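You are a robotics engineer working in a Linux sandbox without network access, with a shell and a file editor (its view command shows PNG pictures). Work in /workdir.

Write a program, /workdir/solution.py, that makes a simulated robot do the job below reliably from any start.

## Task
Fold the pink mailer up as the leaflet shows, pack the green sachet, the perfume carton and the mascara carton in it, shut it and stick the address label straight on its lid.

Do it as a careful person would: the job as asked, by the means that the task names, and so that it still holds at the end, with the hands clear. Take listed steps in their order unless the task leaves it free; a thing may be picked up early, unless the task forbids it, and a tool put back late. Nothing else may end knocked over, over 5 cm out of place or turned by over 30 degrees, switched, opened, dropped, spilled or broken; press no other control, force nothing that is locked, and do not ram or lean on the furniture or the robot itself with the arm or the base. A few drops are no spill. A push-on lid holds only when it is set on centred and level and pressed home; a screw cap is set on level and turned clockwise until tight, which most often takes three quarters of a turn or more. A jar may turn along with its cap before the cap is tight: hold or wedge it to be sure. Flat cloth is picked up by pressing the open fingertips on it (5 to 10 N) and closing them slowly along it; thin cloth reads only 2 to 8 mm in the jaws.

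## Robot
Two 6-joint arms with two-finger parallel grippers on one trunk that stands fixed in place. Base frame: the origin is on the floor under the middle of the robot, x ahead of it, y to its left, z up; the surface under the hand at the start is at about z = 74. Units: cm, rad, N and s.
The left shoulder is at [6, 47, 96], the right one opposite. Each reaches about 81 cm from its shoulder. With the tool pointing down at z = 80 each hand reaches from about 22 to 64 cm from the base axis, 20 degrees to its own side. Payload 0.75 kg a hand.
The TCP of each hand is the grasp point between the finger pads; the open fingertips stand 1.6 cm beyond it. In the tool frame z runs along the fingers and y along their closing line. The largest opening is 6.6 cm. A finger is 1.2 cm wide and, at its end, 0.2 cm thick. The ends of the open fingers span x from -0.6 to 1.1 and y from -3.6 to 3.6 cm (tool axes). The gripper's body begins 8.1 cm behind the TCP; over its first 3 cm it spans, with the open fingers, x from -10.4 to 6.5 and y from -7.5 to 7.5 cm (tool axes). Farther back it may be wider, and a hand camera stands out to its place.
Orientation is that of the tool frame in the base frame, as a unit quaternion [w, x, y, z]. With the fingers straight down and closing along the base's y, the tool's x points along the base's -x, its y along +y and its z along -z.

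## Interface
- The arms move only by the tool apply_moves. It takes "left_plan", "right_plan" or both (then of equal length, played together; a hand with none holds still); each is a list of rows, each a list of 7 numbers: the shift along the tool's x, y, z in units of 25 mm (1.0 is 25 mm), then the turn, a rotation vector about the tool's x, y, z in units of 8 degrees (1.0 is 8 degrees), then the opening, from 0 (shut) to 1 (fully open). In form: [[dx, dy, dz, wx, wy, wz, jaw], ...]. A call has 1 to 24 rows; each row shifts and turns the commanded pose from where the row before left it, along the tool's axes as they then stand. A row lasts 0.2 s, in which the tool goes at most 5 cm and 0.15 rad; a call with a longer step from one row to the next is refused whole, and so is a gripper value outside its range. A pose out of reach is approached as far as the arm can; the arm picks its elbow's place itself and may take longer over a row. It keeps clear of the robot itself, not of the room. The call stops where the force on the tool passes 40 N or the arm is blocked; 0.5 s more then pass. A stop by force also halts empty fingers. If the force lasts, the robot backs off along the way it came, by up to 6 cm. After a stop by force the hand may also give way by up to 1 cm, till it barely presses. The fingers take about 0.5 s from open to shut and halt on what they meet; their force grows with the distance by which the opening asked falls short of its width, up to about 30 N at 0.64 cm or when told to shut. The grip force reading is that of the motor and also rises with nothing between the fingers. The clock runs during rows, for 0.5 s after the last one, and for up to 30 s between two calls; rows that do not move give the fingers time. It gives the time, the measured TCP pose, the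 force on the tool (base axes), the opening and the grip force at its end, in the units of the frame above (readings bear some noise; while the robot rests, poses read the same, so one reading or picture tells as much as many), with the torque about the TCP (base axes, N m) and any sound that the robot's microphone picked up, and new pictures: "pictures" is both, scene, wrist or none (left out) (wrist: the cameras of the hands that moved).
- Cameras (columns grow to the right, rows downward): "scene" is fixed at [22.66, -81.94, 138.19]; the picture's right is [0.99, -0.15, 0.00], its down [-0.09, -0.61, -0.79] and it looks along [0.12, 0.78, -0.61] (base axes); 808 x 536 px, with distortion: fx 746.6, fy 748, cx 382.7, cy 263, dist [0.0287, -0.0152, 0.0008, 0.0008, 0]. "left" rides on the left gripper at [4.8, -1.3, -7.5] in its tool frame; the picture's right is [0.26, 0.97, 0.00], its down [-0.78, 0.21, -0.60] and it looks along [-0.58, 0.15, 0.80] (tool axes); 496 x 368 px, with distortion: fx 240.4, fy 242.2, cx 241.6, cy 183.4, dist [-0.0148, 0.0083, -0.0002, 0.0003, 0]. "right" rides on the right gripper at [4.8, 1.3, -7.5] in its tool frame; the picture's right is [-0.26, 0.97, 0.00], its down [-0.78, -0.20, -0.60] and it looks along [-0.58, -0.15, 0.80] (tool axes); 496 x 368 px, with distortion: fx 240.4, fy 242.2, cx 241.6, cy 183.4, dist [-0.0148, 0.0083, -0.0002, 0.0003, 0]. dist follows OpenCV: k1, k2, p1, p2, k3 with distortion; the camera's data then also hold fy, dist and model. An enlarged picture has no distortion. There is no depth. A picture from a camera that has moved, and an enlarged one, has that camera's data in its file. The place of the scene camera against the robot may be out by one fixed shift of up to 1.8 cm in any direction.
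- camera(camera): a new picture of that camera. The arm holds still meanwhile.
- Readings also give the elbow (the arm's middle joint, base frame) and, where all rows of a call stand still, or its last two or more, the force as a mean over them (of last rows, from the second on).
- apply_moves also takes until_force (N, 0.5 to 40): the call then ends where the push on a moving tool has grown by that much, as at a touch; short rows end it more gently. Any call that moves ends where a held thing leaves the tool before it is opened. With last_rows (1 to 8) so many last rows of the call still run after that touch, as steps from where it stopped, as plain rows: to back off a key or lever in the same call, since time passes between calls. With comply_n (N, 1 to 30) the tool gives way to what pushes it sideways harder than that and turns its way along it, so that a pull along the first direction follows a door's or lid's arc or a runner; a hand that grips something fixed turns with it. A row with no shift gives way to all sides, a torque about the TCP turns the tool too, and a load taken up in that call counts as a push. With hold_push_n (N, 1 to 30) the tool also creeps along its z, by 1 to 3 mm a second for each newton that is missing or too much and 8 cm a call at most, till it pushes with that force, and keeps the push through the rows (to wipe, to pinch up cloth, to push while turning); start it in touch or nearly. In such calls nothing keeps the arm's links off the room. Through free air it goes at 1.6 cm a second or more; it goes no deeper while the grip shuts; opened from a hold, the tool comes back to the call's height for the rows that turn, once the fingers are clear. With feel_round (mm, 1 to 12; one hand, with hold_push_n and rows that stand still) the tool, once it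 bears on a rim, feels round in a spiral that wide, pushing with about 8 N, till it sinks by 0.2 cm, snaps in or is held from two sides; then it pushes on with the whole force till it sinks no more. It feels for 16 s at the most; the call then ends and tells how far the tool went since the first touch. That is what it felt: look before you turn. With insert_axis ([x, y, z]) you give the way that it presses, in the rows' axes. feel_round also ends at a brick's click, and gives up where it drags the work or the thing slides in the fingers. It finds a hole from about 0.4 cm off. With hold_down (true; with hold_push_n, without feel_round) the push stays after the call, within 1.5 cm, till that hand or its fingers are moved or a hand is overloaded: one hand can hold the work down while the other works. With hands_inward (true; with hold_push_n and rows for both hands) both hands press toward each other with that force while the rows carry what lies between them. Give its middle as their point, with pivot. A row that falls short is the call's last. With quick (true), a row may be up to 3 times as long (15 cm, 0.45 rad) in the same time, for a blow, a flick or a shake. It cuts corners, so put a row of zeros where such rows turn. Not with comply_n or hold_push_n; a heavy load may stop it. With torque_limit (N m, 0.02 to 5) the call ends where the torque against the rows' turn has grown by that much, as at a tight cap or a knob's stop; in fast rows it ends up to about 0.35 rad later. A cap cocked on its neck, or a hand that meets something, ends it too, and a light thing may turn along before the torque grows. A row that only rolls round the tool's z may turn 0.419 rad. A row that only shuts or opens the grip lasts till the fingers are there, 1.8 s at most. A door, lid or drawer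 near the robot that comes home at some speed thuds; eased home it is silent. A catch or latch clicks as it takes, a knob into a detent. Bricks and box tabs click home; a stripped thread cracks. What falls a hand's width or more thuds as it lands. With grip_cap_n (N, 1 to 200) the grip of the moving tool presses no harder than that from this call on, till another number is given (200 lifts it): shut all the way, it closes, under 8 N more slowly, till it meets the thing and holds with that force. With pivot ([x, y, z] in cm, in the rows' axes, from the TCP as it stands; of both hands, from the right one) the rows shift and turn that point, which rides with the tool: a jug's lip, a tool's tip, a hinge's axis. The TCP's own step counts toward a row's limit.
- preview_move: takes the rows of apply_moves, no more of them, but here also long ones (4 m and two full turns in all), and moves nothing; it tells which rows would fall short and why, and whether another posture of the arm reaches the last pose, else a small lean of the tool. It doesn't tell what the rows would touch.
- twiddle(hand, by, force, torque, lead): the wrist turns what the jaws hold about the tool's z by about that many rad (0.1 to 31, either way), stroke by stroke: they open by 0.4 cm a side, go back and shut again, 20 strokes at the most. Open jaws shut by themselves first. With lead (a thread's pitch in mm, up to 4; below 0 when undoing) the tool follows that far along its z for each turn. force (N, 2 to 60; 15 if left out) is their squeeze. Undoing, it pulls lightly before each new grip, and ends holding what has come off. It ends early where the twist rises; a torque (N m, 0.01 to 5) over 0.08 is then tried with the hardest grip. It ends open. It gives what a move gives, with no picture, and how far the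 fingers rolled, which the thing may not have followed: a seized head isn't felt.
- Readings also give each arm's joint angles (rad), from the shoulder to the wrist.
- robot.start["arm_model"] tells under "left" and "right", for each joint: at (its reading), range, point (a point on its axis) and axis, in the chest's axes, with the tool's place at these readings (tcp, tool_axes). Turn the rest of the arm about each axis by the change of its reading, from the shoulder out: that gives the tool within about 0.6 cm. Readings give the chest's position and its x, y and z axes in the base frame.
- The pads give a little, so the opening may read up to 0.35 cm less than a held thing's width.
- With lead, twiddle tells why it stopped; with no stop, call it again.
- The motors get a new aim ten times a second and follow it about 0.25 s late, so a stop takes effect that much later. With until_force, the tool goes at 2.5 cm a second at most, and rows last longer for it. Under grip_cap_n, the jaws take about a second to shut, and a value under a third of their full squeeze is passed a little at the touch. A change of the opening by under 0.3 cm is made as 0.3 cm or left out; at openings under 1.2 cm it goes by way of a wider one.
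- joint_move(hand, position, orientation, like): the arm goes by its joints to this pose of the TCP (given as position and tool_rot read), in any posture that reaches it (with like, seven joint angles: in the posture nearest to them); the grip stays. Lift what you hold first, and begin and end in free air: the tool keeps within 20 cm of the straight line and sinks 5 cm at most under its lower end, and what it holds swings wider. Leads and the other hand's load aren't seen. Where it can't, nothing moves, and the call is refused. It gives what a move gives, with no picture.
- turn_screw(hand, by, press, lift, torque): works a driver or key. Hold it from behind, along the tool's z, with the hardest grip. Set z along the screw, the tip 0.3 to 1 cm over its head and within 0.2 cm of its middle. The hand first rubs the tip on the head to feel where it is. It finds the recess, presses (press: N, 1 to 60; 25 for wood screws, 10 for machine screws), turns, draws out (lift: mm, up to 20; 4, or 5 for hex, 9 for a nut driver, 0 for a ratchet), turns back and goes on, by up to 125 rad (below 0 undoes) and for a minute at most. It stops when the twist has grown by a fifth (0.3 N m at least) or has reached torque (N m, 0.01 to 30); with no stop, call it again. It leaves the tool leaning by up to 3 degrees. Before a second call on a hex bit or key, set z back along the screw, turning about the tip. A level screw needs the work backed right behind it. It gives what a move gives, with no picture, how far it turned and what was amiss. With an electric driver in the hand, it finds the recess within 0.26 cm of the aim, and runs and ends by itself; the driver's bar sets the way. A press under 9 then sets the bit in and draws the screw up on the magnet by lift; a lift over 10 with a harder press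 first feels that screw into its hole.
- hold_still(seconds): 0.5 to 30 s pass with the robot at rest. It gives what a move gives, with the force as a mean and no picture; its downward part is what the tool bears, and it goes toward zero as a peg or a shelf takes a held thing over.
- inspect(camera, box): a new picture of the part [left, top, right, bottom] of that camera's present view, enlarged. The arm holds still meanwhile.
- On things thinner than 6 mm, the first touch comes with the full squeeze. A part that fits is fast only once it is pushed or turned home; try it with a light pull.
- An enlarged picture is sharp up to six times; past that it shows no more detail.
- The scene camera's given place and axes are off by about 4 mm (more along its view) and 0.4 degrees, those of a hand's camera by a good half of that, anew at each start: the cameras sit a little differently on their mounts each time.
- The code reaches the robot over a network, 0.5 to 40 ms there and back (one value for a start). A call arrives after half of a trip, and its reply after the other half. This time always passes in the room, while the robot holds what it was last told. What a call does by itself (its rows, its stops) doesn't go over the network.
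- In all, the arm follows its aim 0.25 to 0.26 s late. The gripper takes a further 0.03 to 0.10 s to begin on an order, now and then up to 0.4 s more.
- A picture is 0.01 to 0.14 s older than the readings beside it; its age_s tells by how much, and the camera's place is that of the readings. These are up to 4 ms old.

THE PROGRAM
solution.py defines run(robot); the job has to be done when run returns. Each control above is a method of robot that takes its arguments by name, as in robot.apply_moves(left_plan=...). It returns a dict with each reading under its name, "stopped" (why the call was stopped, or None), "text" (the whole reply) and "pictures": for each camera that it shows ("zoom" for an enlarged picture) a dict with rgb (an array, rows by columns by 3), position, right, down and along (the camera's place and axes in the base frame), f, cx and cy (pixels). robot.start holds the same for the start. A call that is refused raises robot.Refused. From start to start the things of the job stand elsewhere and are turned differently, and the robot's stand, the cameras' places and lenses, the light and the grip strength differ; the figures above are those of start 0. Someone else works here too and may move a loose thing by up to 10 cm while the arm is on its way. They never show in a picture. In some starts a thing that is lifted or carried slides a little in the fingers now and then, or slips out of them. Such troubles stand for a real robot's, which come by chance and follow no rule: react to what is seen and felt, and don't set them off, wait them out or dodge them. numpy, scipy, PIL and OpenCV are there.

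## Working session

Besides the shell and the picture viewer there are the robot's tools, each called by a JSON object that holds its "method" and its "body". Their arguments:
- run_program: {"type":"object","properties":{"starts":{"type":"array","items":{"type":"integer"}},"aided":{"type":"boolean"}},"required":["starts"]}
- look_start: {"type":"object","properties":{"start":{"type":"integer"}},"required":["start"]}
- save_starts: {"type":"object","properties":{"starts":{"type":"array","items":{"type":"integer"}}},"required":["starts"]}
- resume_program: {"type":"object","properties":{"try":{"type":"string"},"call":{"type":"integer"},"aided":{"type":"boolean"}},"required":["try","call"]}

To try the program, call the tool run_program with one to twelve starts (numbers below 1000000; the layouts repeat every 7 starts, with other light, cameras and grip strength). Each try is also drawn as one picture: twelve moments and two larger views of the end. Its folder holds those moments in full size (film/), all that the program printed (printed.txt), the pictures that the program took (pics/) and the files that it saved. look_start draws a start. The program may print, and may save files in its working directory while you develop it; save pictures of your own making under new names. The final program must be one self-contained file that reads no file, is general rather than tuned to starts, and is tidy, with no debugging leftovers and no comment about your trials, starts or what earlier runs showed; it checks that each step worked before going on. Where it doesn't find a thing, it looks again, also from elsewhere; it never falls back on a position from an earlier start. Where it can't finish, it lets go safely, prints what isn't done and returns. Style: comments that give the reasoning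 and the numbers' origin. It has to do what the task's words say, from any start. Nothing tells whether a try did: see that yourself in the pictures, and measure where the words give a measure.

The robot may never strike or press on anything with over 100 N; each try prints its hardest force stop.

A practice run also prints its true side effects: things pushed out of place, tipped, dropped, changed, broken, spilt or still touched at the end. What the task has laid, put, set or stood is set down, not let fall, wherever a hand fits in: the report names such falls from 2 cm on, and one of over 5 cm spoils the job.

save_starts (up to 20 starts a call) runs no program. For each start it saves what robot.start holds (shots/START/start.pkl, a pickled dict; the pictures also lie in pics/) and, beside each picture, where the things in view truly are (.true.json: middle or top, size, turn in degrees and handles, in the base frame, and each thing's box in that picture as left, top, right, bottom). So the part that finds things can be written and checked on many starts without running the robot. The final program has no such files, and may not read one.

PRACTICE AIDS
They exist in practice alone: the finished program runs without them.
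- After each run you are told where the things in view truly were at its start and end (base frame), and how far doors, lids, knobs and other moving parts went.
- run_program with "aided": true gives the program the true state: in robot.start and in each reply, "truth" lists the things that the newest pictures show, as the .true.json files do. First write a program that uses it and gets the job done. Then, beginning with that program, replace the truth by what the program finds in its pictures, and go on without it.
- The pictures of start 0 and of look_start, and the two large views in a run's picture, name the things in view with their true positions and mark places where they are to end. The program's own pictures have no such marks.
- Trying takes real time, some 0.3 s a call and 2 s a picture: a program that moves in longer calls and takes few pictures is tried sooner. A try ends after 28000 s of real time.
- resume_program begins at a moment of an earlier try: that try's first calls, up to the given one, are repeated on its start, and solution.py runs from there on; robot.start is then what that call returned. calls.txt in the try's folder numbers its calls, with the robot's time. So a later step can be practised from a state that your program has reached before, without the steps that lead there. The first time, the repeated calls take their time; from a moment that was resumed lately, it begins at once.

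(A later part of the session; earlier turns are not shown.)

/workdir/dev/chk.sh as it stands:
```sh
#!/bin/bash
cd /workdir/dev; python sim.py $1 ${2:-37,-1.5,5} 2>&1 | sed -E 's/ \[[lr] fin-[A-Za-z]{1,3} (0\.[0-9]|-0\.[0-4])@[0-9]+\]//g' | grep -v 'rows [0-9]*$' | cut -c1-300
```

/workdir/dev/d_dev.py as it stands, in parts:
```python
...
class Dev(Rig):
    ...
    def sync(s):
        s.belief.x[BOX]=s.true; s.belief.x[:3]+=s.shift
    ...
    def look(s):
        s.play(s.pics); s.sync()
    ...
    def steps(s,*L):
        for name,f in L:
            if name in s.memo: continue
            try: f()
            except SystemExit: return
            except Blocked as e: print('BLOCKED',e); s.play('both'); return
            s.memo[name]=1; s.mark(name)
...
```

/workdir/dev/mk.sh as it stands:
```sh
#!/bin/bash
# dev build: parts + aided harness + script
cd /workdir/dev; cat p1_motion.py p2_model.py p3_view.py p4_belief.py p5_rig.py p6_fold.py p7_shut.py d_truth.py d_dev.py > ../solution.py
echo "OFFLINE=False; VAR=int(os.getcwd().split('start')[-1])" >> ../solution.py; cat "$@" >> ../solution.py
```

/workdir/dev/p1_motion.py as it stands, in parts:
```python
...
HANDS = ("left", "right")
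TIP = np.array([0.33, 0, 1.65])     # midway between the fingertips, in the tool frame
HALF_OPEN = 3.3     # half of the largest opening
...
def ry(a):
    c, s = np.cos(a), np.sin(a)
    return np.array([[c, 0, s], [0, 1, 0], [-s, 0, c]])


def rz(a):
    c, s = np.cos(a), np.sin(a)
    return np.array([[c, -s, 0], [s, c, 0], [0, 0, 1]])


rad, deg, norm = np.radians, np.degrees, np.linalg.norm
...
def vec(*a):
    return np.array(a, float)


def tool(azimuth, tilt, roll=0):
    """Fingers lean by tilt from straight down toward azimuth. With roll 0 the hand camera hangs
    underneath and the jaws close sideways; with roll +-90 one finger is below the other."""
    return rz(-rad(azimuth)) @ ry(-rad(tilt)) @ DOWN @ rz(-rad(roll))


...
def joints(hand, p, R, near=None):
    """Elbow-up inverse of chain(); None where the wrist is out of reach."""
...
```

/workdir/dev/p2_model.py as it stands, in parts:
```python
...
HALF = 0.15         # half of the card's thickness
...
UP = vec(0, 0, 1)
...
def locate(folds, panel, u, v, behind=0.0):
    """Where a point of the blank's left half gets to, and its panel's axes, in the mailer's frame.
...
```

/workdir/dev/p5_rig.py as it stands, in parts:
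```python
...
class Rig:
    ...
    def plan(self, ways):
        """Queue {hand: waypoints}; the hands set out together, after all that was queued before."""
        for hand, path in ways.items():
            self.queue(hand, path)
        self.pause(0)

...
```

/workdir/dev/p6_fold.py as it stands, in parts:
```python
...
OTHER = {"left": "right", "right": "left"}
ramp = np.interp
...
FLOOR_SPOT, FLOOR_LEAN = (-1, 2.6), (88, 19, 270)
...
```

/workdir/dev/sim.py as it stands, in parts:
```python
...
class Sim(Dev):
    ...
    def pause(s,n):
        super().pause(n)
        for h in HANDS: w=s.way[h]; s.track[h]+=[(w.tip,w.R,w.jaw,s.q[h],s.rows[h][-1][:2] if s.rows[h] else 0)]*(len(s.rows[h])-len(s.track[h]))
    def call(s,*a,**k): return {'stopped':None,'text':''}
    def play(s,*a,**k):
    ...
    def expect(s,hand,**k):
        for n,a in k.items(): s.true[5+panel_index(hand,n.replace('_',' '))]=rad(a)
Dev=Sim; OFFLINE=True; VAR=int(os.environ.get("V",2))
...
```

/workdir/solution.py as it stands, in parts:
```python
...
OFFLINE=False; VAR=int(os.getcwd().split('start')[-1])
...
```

```bash
cd /workdir; head -22 runs/055_start1/printed.txt | cut -c1-250
```

```text
resume 0.05 lockL
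171 392.0 l 6.5 2.6 18.4 F 2 -0 2 w6.6/0; F?89 B=89 Lo?90 Lt=82 Li?98 Lfe?90 Lbe?90 Lw=8 Ro=90 Rt=82 Ri=97 Rfe?90 Rbe=90 | 40.1 1.4 3.1
172 393.6 l 6.5 2.7 18.0 F -5 5 3 w0.2/24;  | 40.1 1.4 3.0 z74.3 t1
173 395.1 l 5.5 2.4 17.9 F 6 -8 1 w0.2/24; B=90 Lid=10 Flap=13 | 42.2 1.3 2.7
174 397.2 l 5.3 2.5 17.4 F 0 -1 3 w0.2/24; Lid=18 Flap=43 | 44.6 1.7 3.0 z74.3 t2
175 398.9 l 5.4 2.2 17.2 F -3 5 4 w0.2/24; Flap=75 | 45.9 1.5 2.0 z74.6 t5
177 407.7 l 0.1 4.7 21.3 F 3 -6 -2 w3.3/0; F=89 B?91 Lid=7 Flap=43 Lo?90 Lt=82 Li=98 Lfe=90 Lbe?90 Lw?8 Ro=90 Rt=82 Ri=97 Rfe?90 Rbe?90 | 43.7 1.7 4.4
== mark flap1 call 177 t 407.7
178 411.1 l 4.1 1.1 20.7 F 10 -10 2 w6.1/0; Lid=8 Flap=41 | 43.9 1.6 4.5
179 412.2 l 2.5 1.1 18.1 F 7 -8 5 w6.1/0; Lid=15 Flap=68 | 43.9 1.6 4.4
180 413.1 l 2.4 1.1 17.4 F -0 -1 6 w6.1/0; Flap=78 | 43.9 1.5 4.5
181 414.5 l 2.4 0.9 15.5 F -1 -1 7 w5.6/1; Lid=23 Flap=93 | 45.3 1.4 2.7
182 415.4 l 2.7 0.8 14.6 F -0 -1 6 w4.6/0; Lid=26 Flap=103 | 46.3 1.5 3.4
183 416.4 l 3.6 0.6 14.4 F -4 3 4 w3.3/4; Flap=110 | 47.4 1.3 2.7
  !! ['stopped in row 1 (left hand): the held thing left the tool; the commanded pose is now the measured one']
184 417.7 l 4.0 0.5 14.2 F -1 2 2 w1.9/3; Flap=134 | 47.3 1.2 2.9
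185 418.4 l 4.2 0.5 14.3 F -4 2 8 w1.8/2; r -8.6 15.1 11.2 F 5 -4 -1 w0.0/19; Flap=136 | 47.4 1.2 2.7
186 419.8 l 4.8 0.5 14.5 F -3 3 6 w0.7/24; F=89 B?91 Lid=25 Flap=172 Lo=90 Lt=82 Li=98 Lfe?90 Lbe?90 Lw=8 Ro?90 Rt=82 Ri?97 Rfe=90 Rbe?90 | 47.3 1.2 3.2
== mark flap2 call 186 t 419.8
187 425.1 r -5.5 18.0 14.3 F -4 2 0 w4.4/0; Lid=24 | 47.3 1.2 3.4
188 429.6 r 7.0 11.8 14.0 F -7 2 1 w5.5/0;  | 47.3 1.2 3.5
189 431.0 r 3.9 11.9 12.3 F 12 -3 -3 w5.4/0; Rt=86 Ri=93 Rw=29 | 47.1 1.2 3.0
```

View /workdir/runs/055_start1/film.png

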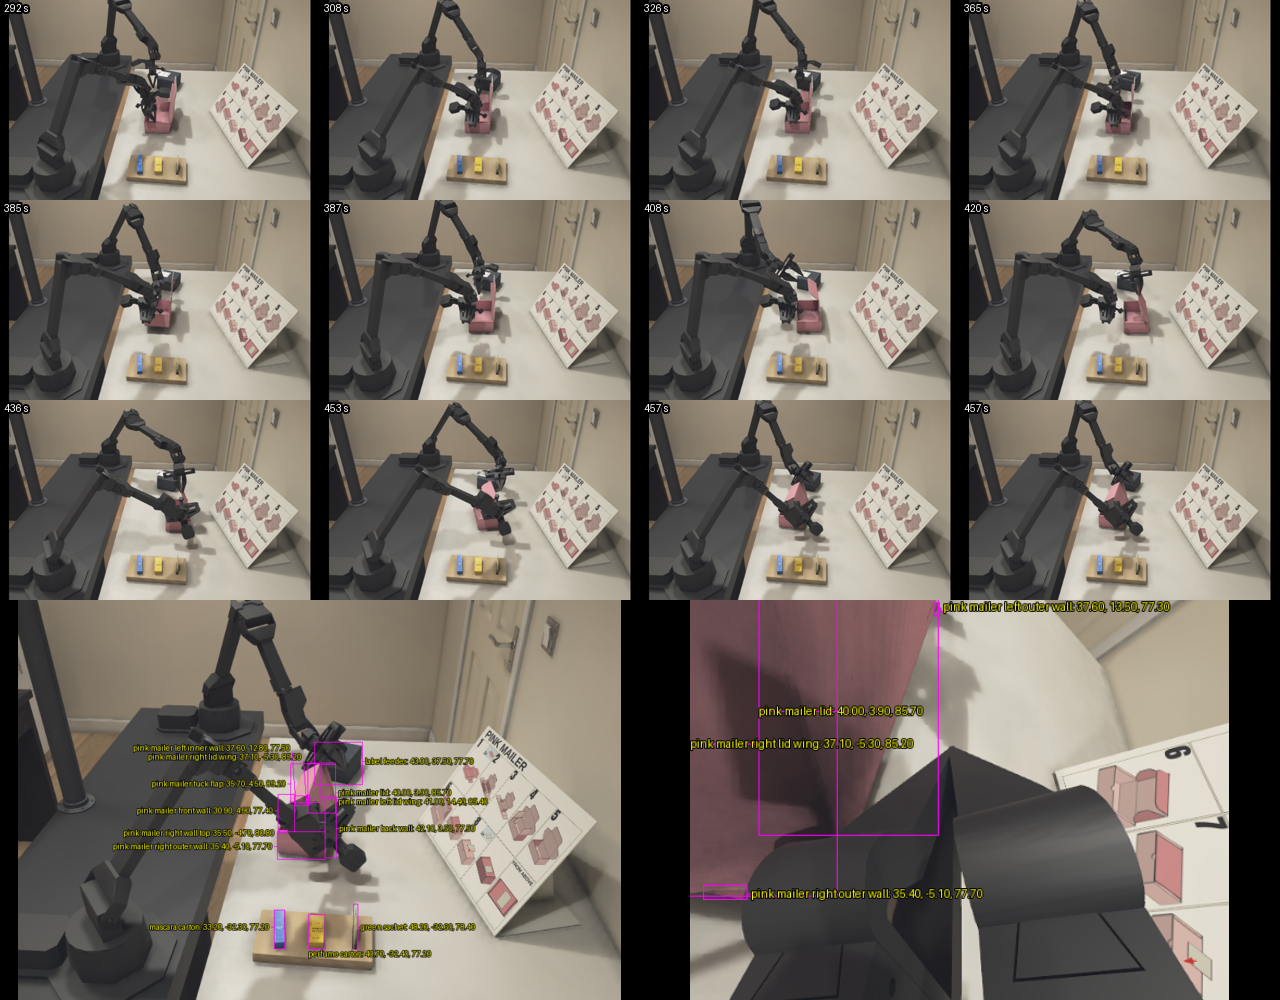

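```bash
cd /workdir/dev
cat > p7_shut.py <<'E'


def aside(rig, hand, lean, jaw=1):
    return rig.at(hand, (-2, 20, 16), lean, jaw)


def flap_way(rig, hand, folds, angle, jaw, beyond=0.0, step=1.5):
    p, R = locate({**folds, "flap": angle}, "flap", 23.9 + beyond, 2.5 + 0.3 * beyond)
    return rig.at(hand, p, R @ tool(162, 90, 90), jaw, push=(0, 0, -3 * (jaw == 0)), step=step)


def grip_flap(rig, hand):
    at = partial(flap_way, rig, hand, rig.folds(hand), rig.folds(hand)["flap"])
    rig.plan({hand: [aside(rig, hand, (90, 30, 0)), rig.at(hand, (3, 14, 25), (90, 30, 0), 1), at(1, 6, 4), at(1, step=2)],
              OTHER[hand]: [aside(rig, OTHER[hand], (90, 50, 180))]})
    rig.play()
    rig.plan({hand: [at(0.4), at(0)]})
    rig.pause(2)
    rig.look()


def crease_flap(rig, hand):
    at = partial(flap_way, rig, hand, rig.folds(hand))
    for angles in ((15, 30), (50, 70), (88, 105)):
        rig.plan({hand: [at(angle, 0) for angle in angles]})
        rig.expect(hand, flap=angles[-1])
        rig.play()
    rig.call("hold_still", seconds=3)
    rig.plan({hand: [at(85, 0), at(58, 0), at(58, 0.5)]})
    rig.pause(1)
    rig.plan({hand: [at(58, 0.5, 6.5, 2), rig.at(hand, (-2, 19, 22), (90, 45, 90), 1), rig.at(hand, (6, 20, 18), (90, 55, 180), 1)]})
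    rig.expect(hand, flap=56)
    rig.look()


def wing_way(rig, hand, folds, angle, width, clear=0.0, force=0.0, step=1.2):
    p, R = locate({**folds, "wing": angle}, "wing", 18.2, 8.18 + 3.8, HALF + clear)
    lean = locate(folds, "lid", 0, 0)[1] @ tool(125, 90, 270)
    return rig.at(hand, p, lean, width / (2 * HALF_OPEN), 1, force * R[:, 2], step)


def squeeze_wing(rig, hand):
    folds = rig.folds(hand)
    at, start = partial(wing_way, rig, hand, folds), folds["wing"]
    first = at(start, 6.2, 2.2, step=3)
    rig.plan({hand: [first._replace(tip=first.tip - 7 * first.R[:, 2], step=4), first]})
    rig.play()
    for angles in ((start, 25), (45, 65), (90, 110), (130, 150)):
        rig.plan({hand: [at(angle, ramp(angle, (100, 150), (6.2, 4)), force=2) for angle in angles]})
        rig.expect(hand, wing=angles[-1])
        rig.play()
    rig.plan({hand: [at(172, 0.8)._replace(jaw=0, push=-3 * UP)]})
    rig.pause(2)
    rig.expect(hand, wing=170)
    rig.look()


def crease_lid(rig):
    folds = rig.folds("left")

    def held(hand, angle):
        return wing_way(rig, hand, {**folds, "lid": angle}, 172, 0.8)._replace(jaw=0, push=-4 * UP)

    for angles in ((12, 24), (40, 56)):
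        rig.plan({hand: [held(hand, angle) for angle in angles] for hand in HANDS})
        rig.expect("left", lid=angles[-1])
        rig.play()
    rig.call("hold_still", seconds=6)
    folds["lid"] = 33
    rig.plan({hand: [held(hand, 33)] for hand in HANDS})
    rig.expect("left", lid=33)
    rig.play()
    for angle, width in ((150, 4), (120, 5.5), (90, 6.2)):
        rig.plan({hand: [wing_way(rig, hand, folds, angle, width)] for hand in HANDS})
        for hand in HANDS:
            rig.expect(hand, wing=angle)
        rig.play()
    rig.plan({hand: [rig.way[hand]._replace(tip=rig.way[hand].tip - 7 * rig.way[hand].R[:, 2], step=2)] for hand in HANDS})
    rig.look()


def shut_lid(rig, hand):
    folds, other = rig.folds(hand), OTHER[hand]

    def corner(lid, flap, clear=0.0, back=0.0, down=0.0, step=1.0):
        """One fingertip on the lid, the other on the flap."""
        a = locate({**folds, "lid": lid, "flap": flap}, "flap", 22.8 + 3.4, 0, HALF)[0]
        b = locate({**folds, "lid": lid}, "lid", 22.8 - 3, 0, HALF)[0]
        lean = ry(-np.arctan2(*(b - a)[[2, 0]])) @ tool(90, 20, 180)
        return rig.at(hand, b - clear * lean[:, 2], lean, norm(b - a) / (2 * HALF_OPEN), -1, (back, 0, -down), step)

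    def on_lid(lid, lean, width, down=0.0, clear=0.0, step=1.0):
        b = locate({**folds, "lid": lid}, "lid", 22.8 - 3, 0, HALF)[0]
        return rig.at(hand, b + clear * UP, ry(-rad(lean)) @ tool(90, 20, 180), width / (2 * HALF_OPEN), -1, (0, 0, -down), step)

    def stop(clear, force=0.0, v=0.0, step=3.0):
        return rig.at(other, (6.1 + clear, v, 4.5 + 0.3 * v), ry(rad(18)) @ tool(90, 50, 180), 0, push=(-force, 0, 0), step=step)

    rig.plan({other: [stop(3, v=16), stop(2), stop(0.2, step=1)]})
    rig.plan({hand: [corner(folds["lid"], folds["flap"], clear, step=3) for clear in (6, 0.5)]})
    rig.play()
    for lid, flap, back, down in ((42, 70, 0, 2), (48, 85, 2, 3), (52, 100, 5, 4), (55, 115, 7, 4), (62, 118, 7, 4), (70, 118, 7, 4)):
        rig.plan({hand: [corner(lid, flap, 0, back, down)], other: [stop(0.2, 0.7 * back)]})
        rig.expect(hand, lid=lid, flap=flap)
        rig.play()
    rig.plan({hand: [on_lid(71, 15, 5.5, 4)], other: [stop(0.2)]})
    rig.expect(hand, flap=100)
    rig.play()
    for lid, down in ((80, 5), (88, 6), (92, 8)):
        rig.plan({hand: [on_lid(lid, 5, 6.6, down)]})
        rig.expect(hand, lid=lid, flap=90)
        rig.play()
    rig.call("hold_still", seconds=6)
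    rig.play("both")
    rig.plan({hand: [on_lid(90, 5, 6.6, 0, clear) for clear in (0, 2, 8)], other: [stop(2), stop(3, v=16)]})
    rig.look()
E
cat > s5.py <<'E'
def run(robot):
    b=Dev(robot)
    if OFFLINE:
        for h in HANDS: b.expect(h,front=88,back=88,outer=90,top=82,inner=97,front_ear=90,back_ear=90)
        b.sync(); b.plan({'left':[b.at('left',(-1,12,9),(90,45,90),.7)],'right':[b.at('right',(-3,14,11),FLOOR_LEAN,0)]}); b.play()
    b.steps(('gflap',lambda:grip_flap(b,'left')),('wingR',lambda:squeeze_wing(b,'right')),('flap1',lambda:crease_flap(b,'left')),
      ('wingL',lambda:squeeze_wing(b,'left')),('lid1',lambda:crease_lid(b)),('lid2',lambda:shut_lid(b,'left')))
E
./chk.sh s5.py 40,1.4,3
```

```text
grip_flap:19 rows 4 [l fin-Flap 0.0@2]
== gflap t 16
squeeze_wing:47 rows 7 [l fin-Flap 0.0@0]
squeeze_wing:51 rows 4 [l fin-Flap 0.0@0]
squeeze_wing:51 rows 4 [l fin-Flap 0.0@0]
squeeze_wing:51 rows 4 [l fin-Flap 0.0@0]
squeeze_wing:51 rows 2 [l fin-Flap 0.0@0]
squeeze_wing:55 rows 3 [l fin-Flap 0.0@0] [r cube-Flap 0.6@0] [r fin-Flap -0.1@0]
== wingR t 23
crease_flap:27 rows 5 [l fin-Flap -0.8@2] [r fin-Flap -0.0@0]
crease_flap:27 rows 8 [l fin-Flap -0.6@4] [r fin-Flap -0.1@0]
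crease_flap:27 rows 6 [l rail-F 0.6@5] [l rail-Lt 0.7@5] [l rail-Li 0.7@5] [l fin-Flap -0.5@4] [r fin-Flap -0.4@0]
crease_flap:33 rows 44 [l fin-Flap -0.5@6] [r fin-Flap -0.1@0]
== flap1 t 38
squeeze_wing:47 rows 5 [r fin-Flap -0.1@0]
squeeze_wing:51 rows 4 [r fin-Flap -0.1@0]
squeeze_wing:51 rows 4 [r fin-Flap -0.1@0]
squeeze_wing:51 rows 4 [r fin-Flap -0.1@0]
squeeze_wing:51 rows 2 [r fin-Flap -0.1@0]
squeeze_wing:55 rows 3 [l fin-Flap -0.1@0] [r fin-Flap -0.1@0]
== wingL t 46
crease_lid:67 rows 4 [l fin-Lid -0.7@2] [l fin-Flap -0.1@2] [l fin-Lw -0.6@2] [r fin-Lid -0.7@2] [r fin-Flap -0.1@2] [r fin-Rw -0.6@2]
crease_lid:67 rows 7 [l fin-Lid -0.7@4] [l fin-Flap -0.1@6] [l fin-Lw -0.7@4] [r fin-Lid -0.6@4] [r fin-Flap -0.1@6] [r fin-Rw -0.6@4]
crease_lid:72 rows 4 [l fin-Lid -0.7@2] [l fin-Flap -0.1@3] [l fin-Lw -0.7@2] [r fin-Lid -0.7@2] [r fin-Flap -0.1@3] [r fin-Rw -0.7@2]
== lid1 t 54
shut_lid:101 rows 37 [r brkt-sachet -1.0@6] [r fin-Lid -0.7@16] [r rail-Lid -1.2@18] [r rail-Rw -1.3@18] [r fin-B -0.7@16] [l reach -0.5@34]
shut_lid:105 rows 3 [r rail-Lid -0.6@2] [r rail-Rw -0.7@2] [r fin-B -0.7@0] [r fin-Lid -0.7@0]
shut_lid:105 rows 2 [r rail-Lid -0.2@1] [r rail-Rw -0.3@0] [r fin-B -0.7@0] [r fin-Lid -0.7@0]
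shut_lid:105 rows 2 [r rail-Lid 0.0@1] [r rail-Rw -0.1@1] [r fin-B -0.7@0] [r fin-Lid -0.7@0]
shut_lid:105 rows 2 [l q46 0.7@1] [r rail-Lid 0.2@1] [r rail-Rw 0.2@1] [r fin-B -0.7@0] [r fin-Lid -0.7@0]
shut_lid:105 rows 4 [l q46 0.0@3] [l fin-Flap 0.5@3] [r rail-Lid 0.7@0] [r rail-Rw 0.7@2] [r fin-B -0.7@0] [r fin-Lid -0.7@0]
shut_lid:105 rows 45 [l fin-Lid -0.7@34] [l fin-Flap -0.7@34] [r fin-B -0.7@0] [r fin-Lid -0.7@0]
shut_lid:108 rows 7 [l q46 0.0@6] [l fin-Flap 0.7@0] [r fin-B -0.7@0] [r fin-Lid -0.7@0]
shut_lid:112 rows 43 [l fin-Flap -0.3@30] [r fin-B -0.7@0] [r fin-Lid -0.7@0]
shut_lid:112 rows 2 [r fin-B -0.7@0] [r fin-Lid -0.7@0]
shut_lid:112 rows 1 [r fin-B -0.7@0] [r fin-Lid -0.7@0]
shut_lid:116 rows 9 [r brkt-sachet -0.6@6]
== lid2 t 93
```

```bash
cd /workdir/dev; cat > t12.py <<'E'
exec(open('clr.py').read())
for roll in (0,180):
  for tilt in (10,20,30,40,50):
    o=[]
    for lean in (-25,-10,0,10,20,35,45):
        A=ry(-rad(lean))@tool(90,tilt,roll); p=vec(37,1,86)-A@TIP; q=joints('left',p,A)
        o.append('   none   ' if q is None else f'{q[3]:4.1f}/{q[4]:3.1f}/{q[5]:4.1f}')
    print(roll,tilt,' | '.join(o))
E
python t12.py
```

```text
0 10 -0.4/1.7/ 0.7 | -0.3/1.4/ 0.7 | -0.1/1.2/ 0.7 |  0.1/1.0/ 0.6 |  0.3/0.9/ 0.4 |  0.7/0.7/-0.0 |  1.1/0.7/-0.3
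0 20 -0.6/1.4/ 0.8 | -0.4/1.1/ 0.8 | -0.3/0.9/ 0.8 | -0.1/0.8/ 0.7 |  0.2/0.6/ 0.5 |  0.8/0.5/-0.1 |  1.3/0.5/-0.5
0 30 -0.7/1.2/ 1.0 | -0.6/0.9/ 1.0 | -0.5/0.7/ 1.0 | -0.4/0.6/ 1.0 | -0.1/0.4/ 0.8 |  1.1/0.2/-0.3 |  1.8/0.3/-1.0
0 40 -0.9/1.1/ 1.2 | -0.9/0.8/ 1.3 | -0.9/0.6/ 1.4 | -0.9/0.4/ 1.5 | -1.0/0.2/ 1.7 |  3.0/0.1/-2.2 |  2.7/0.3/-1.8
0 50 -1.2/1.0/ 1.4 | -1.2/0.8/ 1.6 | -1.3/0.6/ 1.8 | -1.5/0.5/ 2.1 | -1.8/0.4/ 2.5 | -2.6/0.4/-2.8 | -3.0/0.5/-2.3
180 10 -0.4/1.6/-2.4 | -0.3/1.3/-2.4 | -0.1/1.1/-2.5 |  0.1/1.0/-2.6 |  0.3/0.8/-2.8 |  0.7/0.7/ 3.1 |  1.1/0.7/ 2.8
180 20 -0.6/1.4/-2.3 | -0.4/1.1/-2.3 | -0.3/0.9/-2.3 | -0.1/0.7/-2.4 |  0.2/0.6/-2.6 |  0.8/0.5/ 3.1 |  1.3/0.5/ 2.6
180 30 -0.7/1.2/-2.1 | -0.6/0.9/-2.1 | -0.5/0.7/-2.1 | -0.4/0.5/-2.1 | -0.1/0.3/-2.3 |  1.1/0.2/ 2.8 |  1.8/0.3/ 2.1
180 40 -0.9/1.1/-1.9 | -0.9/0.8/-1.8 | -0.9/0.6/-1.7 | -0.9/0.4/-1.6 | -1.0/0.2/-1.4 |  3.1/0.1/ 0.8 |  2.7/0.3/ 1.3
180 50 -1.2/1.0/-1.7 | -1.2/0.8/-1.5 | -1.3/0.6/-1.3 | -1.5/0.5/-1.0 | -1.8/0.4/-0.6 | -2.6/0.4/ 0.3 | -3.0/0.5/ 0.8
```

```bash
cd /workdir/dev; python - <<'E'
s=open('p7_shut.py').read()
s=s.replace("""@ tool(90, 20, 180)
        return rig.at(hand, b - clear * lean[:, 2], lean, norm(b - a) / (2 * HALF_OPEN), -1,""","""@ tool(90, 20, 0)
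        return rig.at(hand, b - clear * lean[:, 2], lean, norm(b - a) / (2 * HALF_OPEN), 1,""")
s=s.replace("ry(-rad(lean)) @ tool(90, 20, 180), width / (2 * HALF_OPEN), -1,","ry(-rad(lean)) @ tool(90, 20, 0), width / (2 * HALF_OPEN), 1,")
s=s.replace("""    p, R = locate({**folds, "wing": angle}, "wing", 18.2, 8.18 + 3.8, HALF + clear)
    lean = locate(folds, "lid", 0, 0)[1] @ tool(125, 90, 270)""","""    p, R = locate({**folds, "wing": angle}, "wing", 17.6, 8.18 + 3.8, HALF + clear)
    lean = locate(folds, "lid", 0, 0)[1] @ tool(ramp(angle, (60, 130), (125, 112)), 90, 270)""")
s=s.replace("(6.1 + clear, v, 4.5 + 0.3 * v), ry(rad(18)) @ tool(90, 50, 180), 0,","(6.4 + clear, v, 3.2 + 0.5 * v), rz(rad(-14)) @ tool(90, 58, 90), 0,")
s=s.replace("""    rig.plan({other: [stop(3, v=16), stop(2), stop(0.2, step=1)]})
    rig.plan({hand: [corner(folds["lid"], folds["flap"], clear, step=3) for clear in (6, 0.5)]})""","""    rig.plan({other: [stop(0, v=19), stop(3, v=17), stop(2), stop(0.2, step=1)],
              hand: [rig.at(hand, (2, 14, 22), (90, 30, 90), 1)] + [corner(folds["lid"], folds["flap"], clear, step=3) for clear in (4, 0.5)]})""")
open('p7_shut.py','w').write(s)
E
./chk.sh s5.py 40,1.4,3 | grep -v 'fin-Flap -*0.[01]@0\]$'
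```

```text
grip_flap:19 rows 4 [l fin-Flap 0.0@2]
== gflap t 16
== wingR t 23
crease_flap:27 rows 5 [l fin-Flap -0.8@2]
crease_flap:27 rows 8 [l fin-Flap -0.6@4]
crease_flap:27 rows 6 [l rail-F 0.6@5] [l rail-Lt 0.7@5] [l rail-Li 0.7@5] [l fin-Flap -0.5@4]
crease_flap:33 rows 44 [l fin-Flap -0.5@6]
== flap1 t 38
== wingL t 46
crease_lid:67 rows 4 [l fin-Lid -0.5@2] [l fin-Lw -0.6@2] [r fin-Lid -0.5@2] [r fin-Rw -0.6@2]
crease_lid:67 rows 6 [l fin-Lid -0.5@2] [l fin-Lw -0.6@4] [r fin-Lid -0.5@2] [r fin-Rw -0.6@4]
crease_lid:72 rows 4 [l fin-Lid -0.7@2] [l fin-Lw -0.8@2] [r fin-Lid -0.7@2] [r fin-Rw -0.8@2]
== lid1 t 54
shut_lid:101 rows 24 [r brkt-sachet 0.3@0] [l reach 0.1@22] [r rail-B 0.6@22] [r rail-Rbe 0.6@22] [r cube-B -0.7@22] [r cube-Lid -1.1@22] [r cube-Ro -0.7@22] [r cube-Rt -0.7@22] [r cube-Ri -0.3@22] [r cube-Rbe -0.5@22] [r cube-Rw -1.1@22]
shut_lid:105 rows 3 [r rail-B 0.6@0] [r rail-Rbe 0.6@0] [r cube-B -0.7@0] [r cube-Lid -1.0@0] [r cube-Ro -0.7@0] [r cube-Rt -0.7@2] [r cube-Ri -0.3@0] [r cube-Rbe -0.5@0] [r cube-Rw -0.9@2]
shut_lid:105 rows 2 [r rail-B 0.6@0] [r rail-Rbe 0.6@0] [r cube-B -0.7@0] [r cube-Lid -0.8@0] [r cube-Ro -0.7@0] [r cube-Rt -0.7@1] [r cube-Ri -0.3@0] [r cube-Rbe -0.5@0] [r cube-Rw -0.7@0]
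shut_lid:105 rows 2 [r rail-B 0.6@0] [r rail-Rbe 0.6@0] [r cube-B -0.7@0] [r cube-Lid -0.7@1] [r cube-Ro -0.7@0] [r cube-Rt -0.7@1] [r cube-Ri -0.3@0] [r cube-Rbe -0.5@0] [r cube-Rw -0.6@0]
shut_lid:105 rows 2 [r rail-B 0.6@0] [r rail-Rbe 0.6@0] [r cube-B -0.7@0] [r cube-Lid -0.5@1] [r cube-Ro -0.7@0] [r cube-Rt -0.7@1] [r cube-Ri -0.3@0] [r cube-Rbe -0.5@0] [r cube-Rw -0.5@0]
shut_lid:105 rows 2 [r rail-B 0.6@0] [r rail-Rbe 0.6@0] [r cube-B -0.7@0] [r cube-Lid -0.3@1] [r cube-Ro -0.7@0] [r cube-Rt -0.7@1] [r cube-Ri -0.3@0] [r cube-Rbe -0.5@0] [r cube-Rw -0.3@0]
shut_lid:105 rows 2 [r rail-B 0.6@0] [r rail-Rbe 0.6@0] [r cube-B -0.7@0] [r cube-Lid -0.0@0] [r cube-Ro -0.7@0] [r cube-Rt -0.7@1] [r cube-Ri -0.3@0] [r cube-Rbe -0.5@0] [r cube-Rw -0.0@0]
shut_lid:108 rows 5 [r rail-B 0.6@0] [r rail-Rbe 0.6@0] [r cube-B -0.7@0] [r cube-Lid -0.0@0] [r cube-Ro -0.7@0] [r cube-Rt -0.7@2] [r cube-Ri -0.3@0] [r cube-Rbe -0.5@0] [r cube-Rw -0.0@0]
shut_lid:112 rows 2 [r rail-B 0.6@0] [r rail-Rbe 0.6@0] [r cube-B -0.7@0] [r cube-Lid -0.0@0] [r cube-Ro -0.7@0] [r cube-Rt -0.7@0] [r cube-Ri -0.3@0] [r cube-Rbe -0.5@0] [r cube-Rw 0.0@0]
shut_lid:112 rows 2 [r rail-B 0.6@0] [r rail-Rbe 0.6@0] [r cube-B -0.7@0] [r cube-Lid -0.0@0] [r cube-Ro -0.7@0] [r cube-Rt -0.7@0] [r cube-Ri -0.3@0] [r cube-Rbe -0.5@0] [r cube-Rw 0.0@0]
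shut_lid:112 rows 1 [r rail-B 0.6@0] [r rail-Rbe 0.6@0] [r cube-B -0.7@0] [r cube-Lid -0.0@0] [r cube-Ro -0.7@0] [r cube-Rt -0.7@0] [r cube-Ri -0.3@0] [r cube-Rbe -0.5@0] [r cube-Rw 0.0@0]
shut_lid:116 rows 9 [r cube-B -0.3@0] [r cube-Lid 0.4@0] [r cube-Ro -0.5@0] [r cube-Rt -0.5@0] [r cube-Ri 0.0@0] [r cube-Rbe -0.1@0] [r cube-Rw 0.4@0]
== lid2 t 71
```

```bash
cd /workdir/dev; python - <<'E'
s=open('p7_shut.py').read()
s=s.replace("(6.4 + clear, v, 3.2 + 0.5 * v), rz(rad(-14)) @ tool(90, 58, 90), 0,","(6.1 + clear, v + 2, 4 + 0.4 * v), (110, 62, 0), 0,")
s=s.replace("other: [stop(0, v=19), stop(3, v=17), stop(2), stop(0.2, step=1)]","other: [rig.at(other, (3, 17, 18), (90, 45, 180), 0), rig.at(other, (3, 17, 18), (90, 45, 0), 0), stop(2, v=12), stop(2), stop(0.2, step=1)]")
s=s.replace("stop(3, v=16)]","stop(2, v=12)]")
open('p7_shut.py','w').write(s)
E
./chk.sh s5.py 40,1.4,3 | grep -v 'fin-Flap -*0.[01]@0\]$' | tail -n +13
```

```text
== lid1 t 54
shut_lid:101 rows 41 [l reach 0.1@22]
== lid2 t 75
```

```bash
cd /workdir/dev; ./mk.sh s5.py
```

```text
(no output)
```

{"method": "resume_program", "body": {"try": "054_start1", "call": 170, "aided": true}}

```text
start 1: the program crashed; ended at 457 s after 31 calls; force stops 0; side effects: none; picture: runs/056_start1/film.png
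truly, at the start (base frame, cm): pink mailer middle [35.0, -4.4, 74.1], turned -60.0 degrees; green sachet middle [48.2, -32.6, 78.4], turned -91.0 degrees; pink mailer inside top [35.4, -4.2, 74.3], turned -60.0 degrees; perfume carton middle [40.7, -32.4, 77.2], turned -89.0 degrees; mascara carton middle [33.2, -32.3, 77.2], turned -83.0 degrees; address label middle [39.2, 38.8, 81.5], turned -110.0 degrees; sample block middle [40.2, -32.4, 75.2], turned -91.0 degrees; pink mailer left outer wall middle [28.8, 6.4, 74.1], turned to -0.0 degrees (shut 90.0, open 0.0); pink mailer right inner wall middle [44.7, -21.3, 74.1], turned to 0.0 degrees (shut 90.0, open 0.0); pink mailer left back ear middle [36.9, 9.9, 74.1], turned to 0.0 degrees (shut 90.0, open 0.0); pink mailer right wall top middle [43.0, -18.3, 74.1], turned to 0.0 degrees (shut 90.0, open 0.0); pink mailer back wall middle [42.7, 0.0, 74.1], turned to -0.0 degrees (shut 90.0, open 0.0); pink mailer right front ear middle [33.2, -18.7, 74.1], turned to -0.0 degrees (shut 90.0, open 0.0); pink mailer left wall top middle [27.1, 9.5, 74.1], turned to 0.0 degrees (shut 90.0, open 0.0); pink mailer right outer wall middle [41.3, -15.3, 74.1], turned to -0.0 degrees (shut 90.0, open 0.0); pink mailer left front ear middle [21.8, 1.3, 74.1], turned to -0.0 degrees (shut 90.0, open 0.0)
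truly, at the end (base frame, cm): pink mailer middle [42.8, 2.0, 74.1], turned -90.0 degrees; green sachet middle [48.2, -32.6, 78.4], turned -91.0 degrees; perfume carton middle [40.7, -32.4, 77.2], turned -89.0 degrees; mascara carton middle [33.2, -32.3, 77.2], turned -83.0 degrees; address label middle [39.2, 38.8, 81.5], turned -110.0 degrees; pink mailer back wall middle [48.4, 2.0, 77.3], turned to 90.5 degrees (shut 90.0, open 0.0); pink mailer right back ear middle [45.9, -7.0, 77.1], turned to 89.5 degrees (shut 90.0, open 0.0); pink mailer right lid wing middle [43.6, -5.6, 84.1], turned to 103.4 degrees (shut 90.0, open 0.0); pink mailer right wall top middle [42.7, -7.0, 80.5], turned to 82.3 degrees (shut 90.0, open 0.0); pink mailer lid middle [45.7, 2.0, 85.2], turned to 29.1 degrees (shut 90.0, open 0.0); pink mailer right outer wall middle [42.7, -7.3, 77.3], turned to 89.6 degrees (shut 90.0, open 0.0); pink mailer front wall middle [37.1, 2.1, 77.3], turned to 89.5 degrees (shut 90.0, open 0.0); pink mailer left lid wing middle [43.8, 9.7, 84.1], turned to 103.1 degrees (shut 90.0, open 0.0); pink mailer tuck flap middle [40.2, 2.0, 90.1], turned to 58.7 degrees (shut 90.0, open 0.0); pink mailer left inner wall middle [42.9, 10.7, 77.5], turned to 97.6 degrees (shut 90.0, open 0.0); pink mailer left wall top middle [42.9, 11.0, 80.5], turned to 81.7 degrees (shut 90.0, open 0.0)
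truly, parts that move: pink mailer left outer wall turns from 90 (shut) to 0 (open) degrees: -0 at the start, -0 to 89.6 on the way, 89.6 at the end; pink mailer right inner wall turns from 90 (shut) to 0 (open) degrees: 0 at the start, 0 to 97.1 on the way, 97 at the end; pink mailer left back ear turns from 90 (shut) to 0 (open) degrees: 0 at the start, 0 to 89.5 on the way, 89.5 at the end; pink mailer right wall top turns from 90 (shut) to 0 (open) degrees: 0 at the start, 0 to 82.3 on the way, 82.3 at the end; pink mailer back wall turns from 90 (shut) to 0 (open) degrees: -0 at the start, -0 to 90.5 on the way, 90.5 at the end; pink mailer right front ear turns from 90 (shut) to 0 (open) degrees: -0 at the start, -0 to 89.5 on the way, 89.5 at the end; pink mailer left wall top turns from 90 (shut) to 0 (open) degrees: 0 at the start, 0 to 81.8 on the way, 81.7 at the end; pink mailer right outer wall turns from 90 (shut) to 0 (open) degrees: -0 at the start, -0 to 89.6 on the way, 89.6 at the end
('lid2',lambda:shut_lid(b,'left')))
                                                                                         ~~~~~~~~^^^^^^^^^^
  File "solution.py", line 1165, in shut_lid
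    rig.plan({other: [rig.at(other, (3, 17, 18), (90, 45, 180), 0), rig.at(other, (3, 17, 18), (90, 45, 0), 0), stop(2, v=12), stop(2), stop(0.2, step=1)],
    ~~~~~~~~^^^^^^^^^^^^^^^^^^^^^^^^^^^^^^^^^^^^^^^^^^^^^^^^^^^^^^^^^^^^^^^^^^^^^^^^^^^^^^^^^^^^^^^^^^^^^^^^^^^^^^^^^^^^^^^^^^^^^^^^^^^^^^^^^^^^^^^^^^^^^^^
              hand: [rig.at(hand, (2, 14, 22), (90, 30, 90), 1)] + [corner(folds["lid"], folds["flap"], clear, step=3) for clear in (4, 0.5)]})
              ^^^^^^^^^^^^^^^^^^^^^^^^^^^^^^^^^^^^^^^^^^^^^^^^^^^^^^^^^^^^^^^^^^^^^^^^^^^^^^^^^^^^^^^^^^^^^^^^^^^^^^^^^^^^^^^^^^^^^^^^^^^^^^^^^
  File "solution.py", line 599, in plan
    self.queue(hand, path)
    ~~~~~~~~~~^^^^^^^^^^^^
  File "solution.py", line 584, in queue
    start, end = self.motor_angles(hand, a.tip, a.R), self.motor_angles(hand, b.tip, b.R)
                                                      ~~~~~~~~~~~~~~~~~^^^^^^^^^^^^^^^^^^
  File "solution.py", line 564, in motor_angles
    raise Blocked(f"the {hand} hand cannot reach {tip.round(1)}")
<run_path>.Blocked: the left hand cannot reach [45.2  3.3 92.1]

During handling of the above exception, another exception occurred:

Traceback (most recent call last):
  File "solution.py", line 1291, in run
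    b.steps(('gflap',lambda:grip_flap(b,'left')),('wingR',lambda:squeeze_wing(b,'right')),('flap1',lambda:crease_flap(b,'left')),
    ~~~~~~~^^^^^^^^^^^^^^^^^^^^^^^^^^^^^^^^^^^^^^^^^^^^^^^^^^^^^^^^^^^^^^^^^^^^^^^^^^^^^^^^^^^^^^^^^^^^^^^^^^^^^^^^^^^^^^^^^^^^^^
  File "solution.py", line 1280, in steps
    except Blocked as e: print('BLOCKED',e); s.play('both'); return
                                             ~~~~~~^^^^^^^^
  File "solution.py", line 1248, in play
    super().play(*a,**k)
    ~~~~~~~~~~~~^^^^^^^^
  File "solution.py", line 645, in play
    raise Blocked(trouble)
<run_path>.Blocked: a pose was out of reach
```

```bash
cd /workdir; head -42 runs/056_start1/printed.txt | cut -c1-220
```

```text
resume 0.05 lockL
171 392.2 l 6.5 2.5 18.5 F 2 -1 3 w6.4/0; r -3.1 18.5 14.5 F 6 -3 -3 w4.5/0; F?89 B=89 Lo?90 Lt=82 Li?98 Lfe?90 Lbe?90 Lw=8 Ro=90 Rt=82 Ri=97 Rfe?90 Rbe=90 | 40.1 1.4 3.1
172 394.9 r -2.2 20.0 16.1 F 6 -2 -2 w6.4/0;  | 40.1 1.4 3.1
173 396.7 l 6.5 2.6 18.3 F 1 -1 6 w0.2/24; F?89 B=89 Lo?90 Lt=82 Li?98 Lfe?90 Lbe=90 Lw=8 Ro=90 Rt=82 Ri?97 Rfe=90 Rbe?90 | 40.1 1.4 3.0 z74.3 t1
== mark gflap call 173 t 396.7
174 398.6 r 11.2 11.9 12.0 F -8 3 2 w6.4/0;  | 40.1 1.4 3.0 z74.3 t1
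175 399.9 r 7.3 11.7 11.6 F 10 -3 -3 w6.4/0; Lid=-3 Rw=29 | 39.9 1.6 1.4
176 401.2 r 5.5 10.2 11.8 F 9 -1 -3 w6.4/0; Rw=64 | 39.8 1.6 1.2
177 403.1 r 5.1 6.9 12.0 F -7 4 2 w5.7/1; Rw=114 | 39.8 1.6 1.0 z74.2 t1
178 404.0 r 6.3 5.4 12.0 F -7 4 2 w4.0/1; Lid=-1 Rw=155 | 39.9 1.6 2.0 z74.3 t2
179 405.3 r 6.0 4.9 12.0 F -8 6 4 w0.6/24; F?89 B=89 Lo?90 Lt?82 Li?98 Lfe?90 Lbe?90 Lw=8 Ro=90 Rt=82 Ri=97 Rfe=90 Rbe=90 Rw=172 | 40.1 1.5 3.0 z74.4 t3
== mark wingR call 179 t 405.3
180 407.0 l 5.4 3.0 18.1 F 6 -6 3 w0.2/24; Flap=26 | 40.1 2.0 3.0 z74.2 t1
181 409.2 l 4.9 2.9 17.7 F 3 -1 7 w0.2/24; Flap=68 | 40.2 2.1 3.0 z74.2 t1
182 410.9 l 5.1 2.9 17.2 F -3 7 7 w0.2/24; Flap=104 | 40.4 2.2 2.0 z74.2 t1
184 419.7 l -1.5 12.1 22.1 F 3 -3 -2 w5.0/0; Lid=0 Flap=59 | 40.3 2.3 2.0
185 424.6 l 5.8 19.6 18.4 F -7 1 0 w6.4/0; F?89 B=89 Flap=59 Lo?90 Lt?82 Li?98 Lfe?90 Lbe?90 Lw=8 Ro=90 Rt=82 Ri=97 Rfe=90 Rbe=90 Rw=172 | 40.3 2.3 1.8
== mark flap1 call 185 t 424.6
186 426.2 l 10.4 11.9 12.4 F -6 2 2 w6.4/0;  | 40.3 2.3 1.7
187 427.3 l 7.2 11.5 12.2 F 8 -2 -4 w6.4/0; Lw=27 | 40.1 2.2 3.4
188 428.6 l 5.6 9.9 12.3 F 9 0 -4 w6.4/0; Lw=67 | 40.0 2.1 3.7
189 429.9 l 5.0 6.9 12.5 F -6 5 2 w5.7/0; Lw=116 | 40.4 2.3 1.6
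190 430.9 l 6.1 5.2 12.5 F -6 5 3 w4.0/0; Lw=151 | 40.6 2.4 0.3
191 432.2 l 6.1 4.9 12.5 F -4 7 7 w0.7/24; F?89 B?89 Flap=59 Lo?90 Lt=82 Li=98 Lfe?90 Lbe=90 Lw=172 Ro=90 Rt=82 Ri=97 Rfe?90 Rbe=90 Rw=172 | 40.6 2.3 0.0 z74.2 t1
== mark wingL call 191 t 432.2
192 433.5 l 3.7 5.0 11.9 F 3 3 3 w0.7/24; r 3.8 5.1 11.4 F 4 2 3 w0.6/24; Lid=25 | 40.8 2.4 -1.0 z74.4 t3
193 435.2 l 1.4 5.0 9.6 F 1 5 6 w0.7/24; r 1.7 5.2 9.2 F 1 5 9 w0.6/24; Lid=58 | 41.4 2.3 -1.0 z74.4 t3
195 443.1 l 3.0 5.0 11.3 F -1 4 -0 w0.7/24; r 3.1 5.2 10.8 F -3 6 1 w0.6/25; Lid=36 | 41.4 2.3 -1.0 z74.3 t2
196 444.3 l 2.6 4.7 11.6 F 3 -3 -5 w4.0/0; r 2.8 5.1 11.2 F 5 -3 -0 w4.1/0; Lid=27 Lw=136 Rw=133 | 42.4 2.3 -0.6
197 445.2 l 2.0 6.1 11.2 F 5 -3 -5 w5.5/0; r 2.3 6.6 10.7 F 5 -3 -5 w5.5/1; Lid=29 Lw=105 Rw=104 | 42.8 2.0 -0.3
198 446.1 l 2.0 8.1 11.2 F 3 -3 -6 w6.2/0; r 2.1 8.5 10.6 F 5 -3 -4 w6.2/0; Lw=103 | 42.8 2.0 -0.6
199 447.6 l 0.1 14.2 14.1 F 6 -3 -4 w6.2/0; r 0.3 14.5 13.9 F 5 -3 -4 w6.2/0; F?89 B?89 Lid?29 Flap?59 Lo=90 Lt=82 Li=98 Lfe=90 Lbe?90 Lw=103 Ro=90 Rt=82 Ri=97 Rfe=90 Rbe?90 Rw=103 | 42.8 2.0 -0.6
== mark lid1 call 199 t 447.6
BLOCKED the left hand cannot reach [45.2  3.3 92.1]
200 453.0 l 2.1 13.9 22.4 F 1 1 -3 w6.5/0; r 2.9 17.1 18.1 F -4 1 -2 w0.0/19;  | 42.7 2.0 -0.5
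  !! ['right hand out of reach, approached as far as the arm can: row 16 (row 16: joint 2 at its end (1 is at the shoulder); short by 2.0 cm and 0.017 rad)']
201 456.7 r 8.0 3.9 4.7 F -11 7 3 w0.0/19; F=90 B=90 Lid=29 Flap=59 Lo?90 Lt=82 Li=98 Lfe?90 Lbe?90 Lw=103 Ro=90 Rt=82 Ri?97 Rfe?90 Rbe=90 Rw=103 | 42.8 2.0 -0.6
Traceback (most recent call last):
  File "solution.py", line 1278, in steps
    try: f()
         ~^^
  File "solution.py", line 1292, in <lambda>
```

```bash
cd /workdir/dev; python - <<'E'
import pickle
s=pickle.load(open('/workdir/shots/2/start.pkl','rb'))
for h in ('left','right'):
    m=s['arm_model'][h]
    print(h,[ (j['range'],j['at']) for j in m['joints']] if 'joints' in m else m)
E
```

```text
left {'at': [0.96936, 0.59463, 0.0, 0.90426, 0.00052, 1.66784, 0.96429], 'range': [[-3.05433, 3.05433], [-1.81514, 1.22173], [0.0, 0.0], [0.03491, 3.10669], [-3.05433, 3.05433], [-1.8326, 2.19911], [-3.05433, 3.05433]], 'point': [[6.0, 47.0, -4.81], [6.0, 47.0, 0.0], [6.0, 47.0, 0.0], [18.3, 29.08, 21.51], [29.59, 12.63, 22.95], [35.23, 4.4, 23.67], [35.08, 4.62, 13.2]], 'axis': [[0.0, 0.0, -1.0], [0.8245, 0.5659, 0.0], [0.0, 0.0, 0.0], [0.8245, 0.5659, 0.0], [-0.5644, 0.8224, -0.0718], [0.8245, 0.5658, -0.0005], [0.0147, -0.0205, 0.9997]], 'slides': [False, False, False, False, False, False, False], 'tcp': [34.95, 4.81, 3.7], 'tool_axes': [[-0.9999, 0.0041, 0.014], [0.0044, 0.9998, 0.0205], [-0.0139, 0.0205, -0.9997]]}
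right {'at': [0.67789, 0.00873, 0.0, 1.50133, 0.00035, 1.6523, 0.67457], 'range': [[-3.05433, 3.05433], [-1.81514, 1.22173], [0.0, 0.0], [0.03491, 3.10669], [-3.05433, 3.05433], [-1.8326, 2.19911], [-3.05433, 3.05433]], 'point': [[6.0, -47.0, -4.8], [6.0, -47.0, 0.0], [6.0, -47.0, 0.0], [10.84, -43.1, 29.95], [26.39, -30.58, 31.16], [34.16, -24.32, 31.77], [33.99, -24.45, 21.3]], 'axis': [[0.0, 0.0, 1.0], [-0.6272, 0.7789, 0.0], [0.0, 0.0, 0.0], [-0.6272, 0.7789, 0.0], [0.7774, 0.626, 0.0607], [-0.6272, 0.7789, 0.0003], [-0.0163, -0.0128, -0.9998]], 'slides': [False, False, False, False, False, False, False], 'tcp': [33.85, -24.58, 11.8], 'tool_axes': [[-0.9999, -0.0025, 0.0155], [-0.0027, 0.9999, -0.0127], [-0.0155, -0.0128, -0.9998]]}
```

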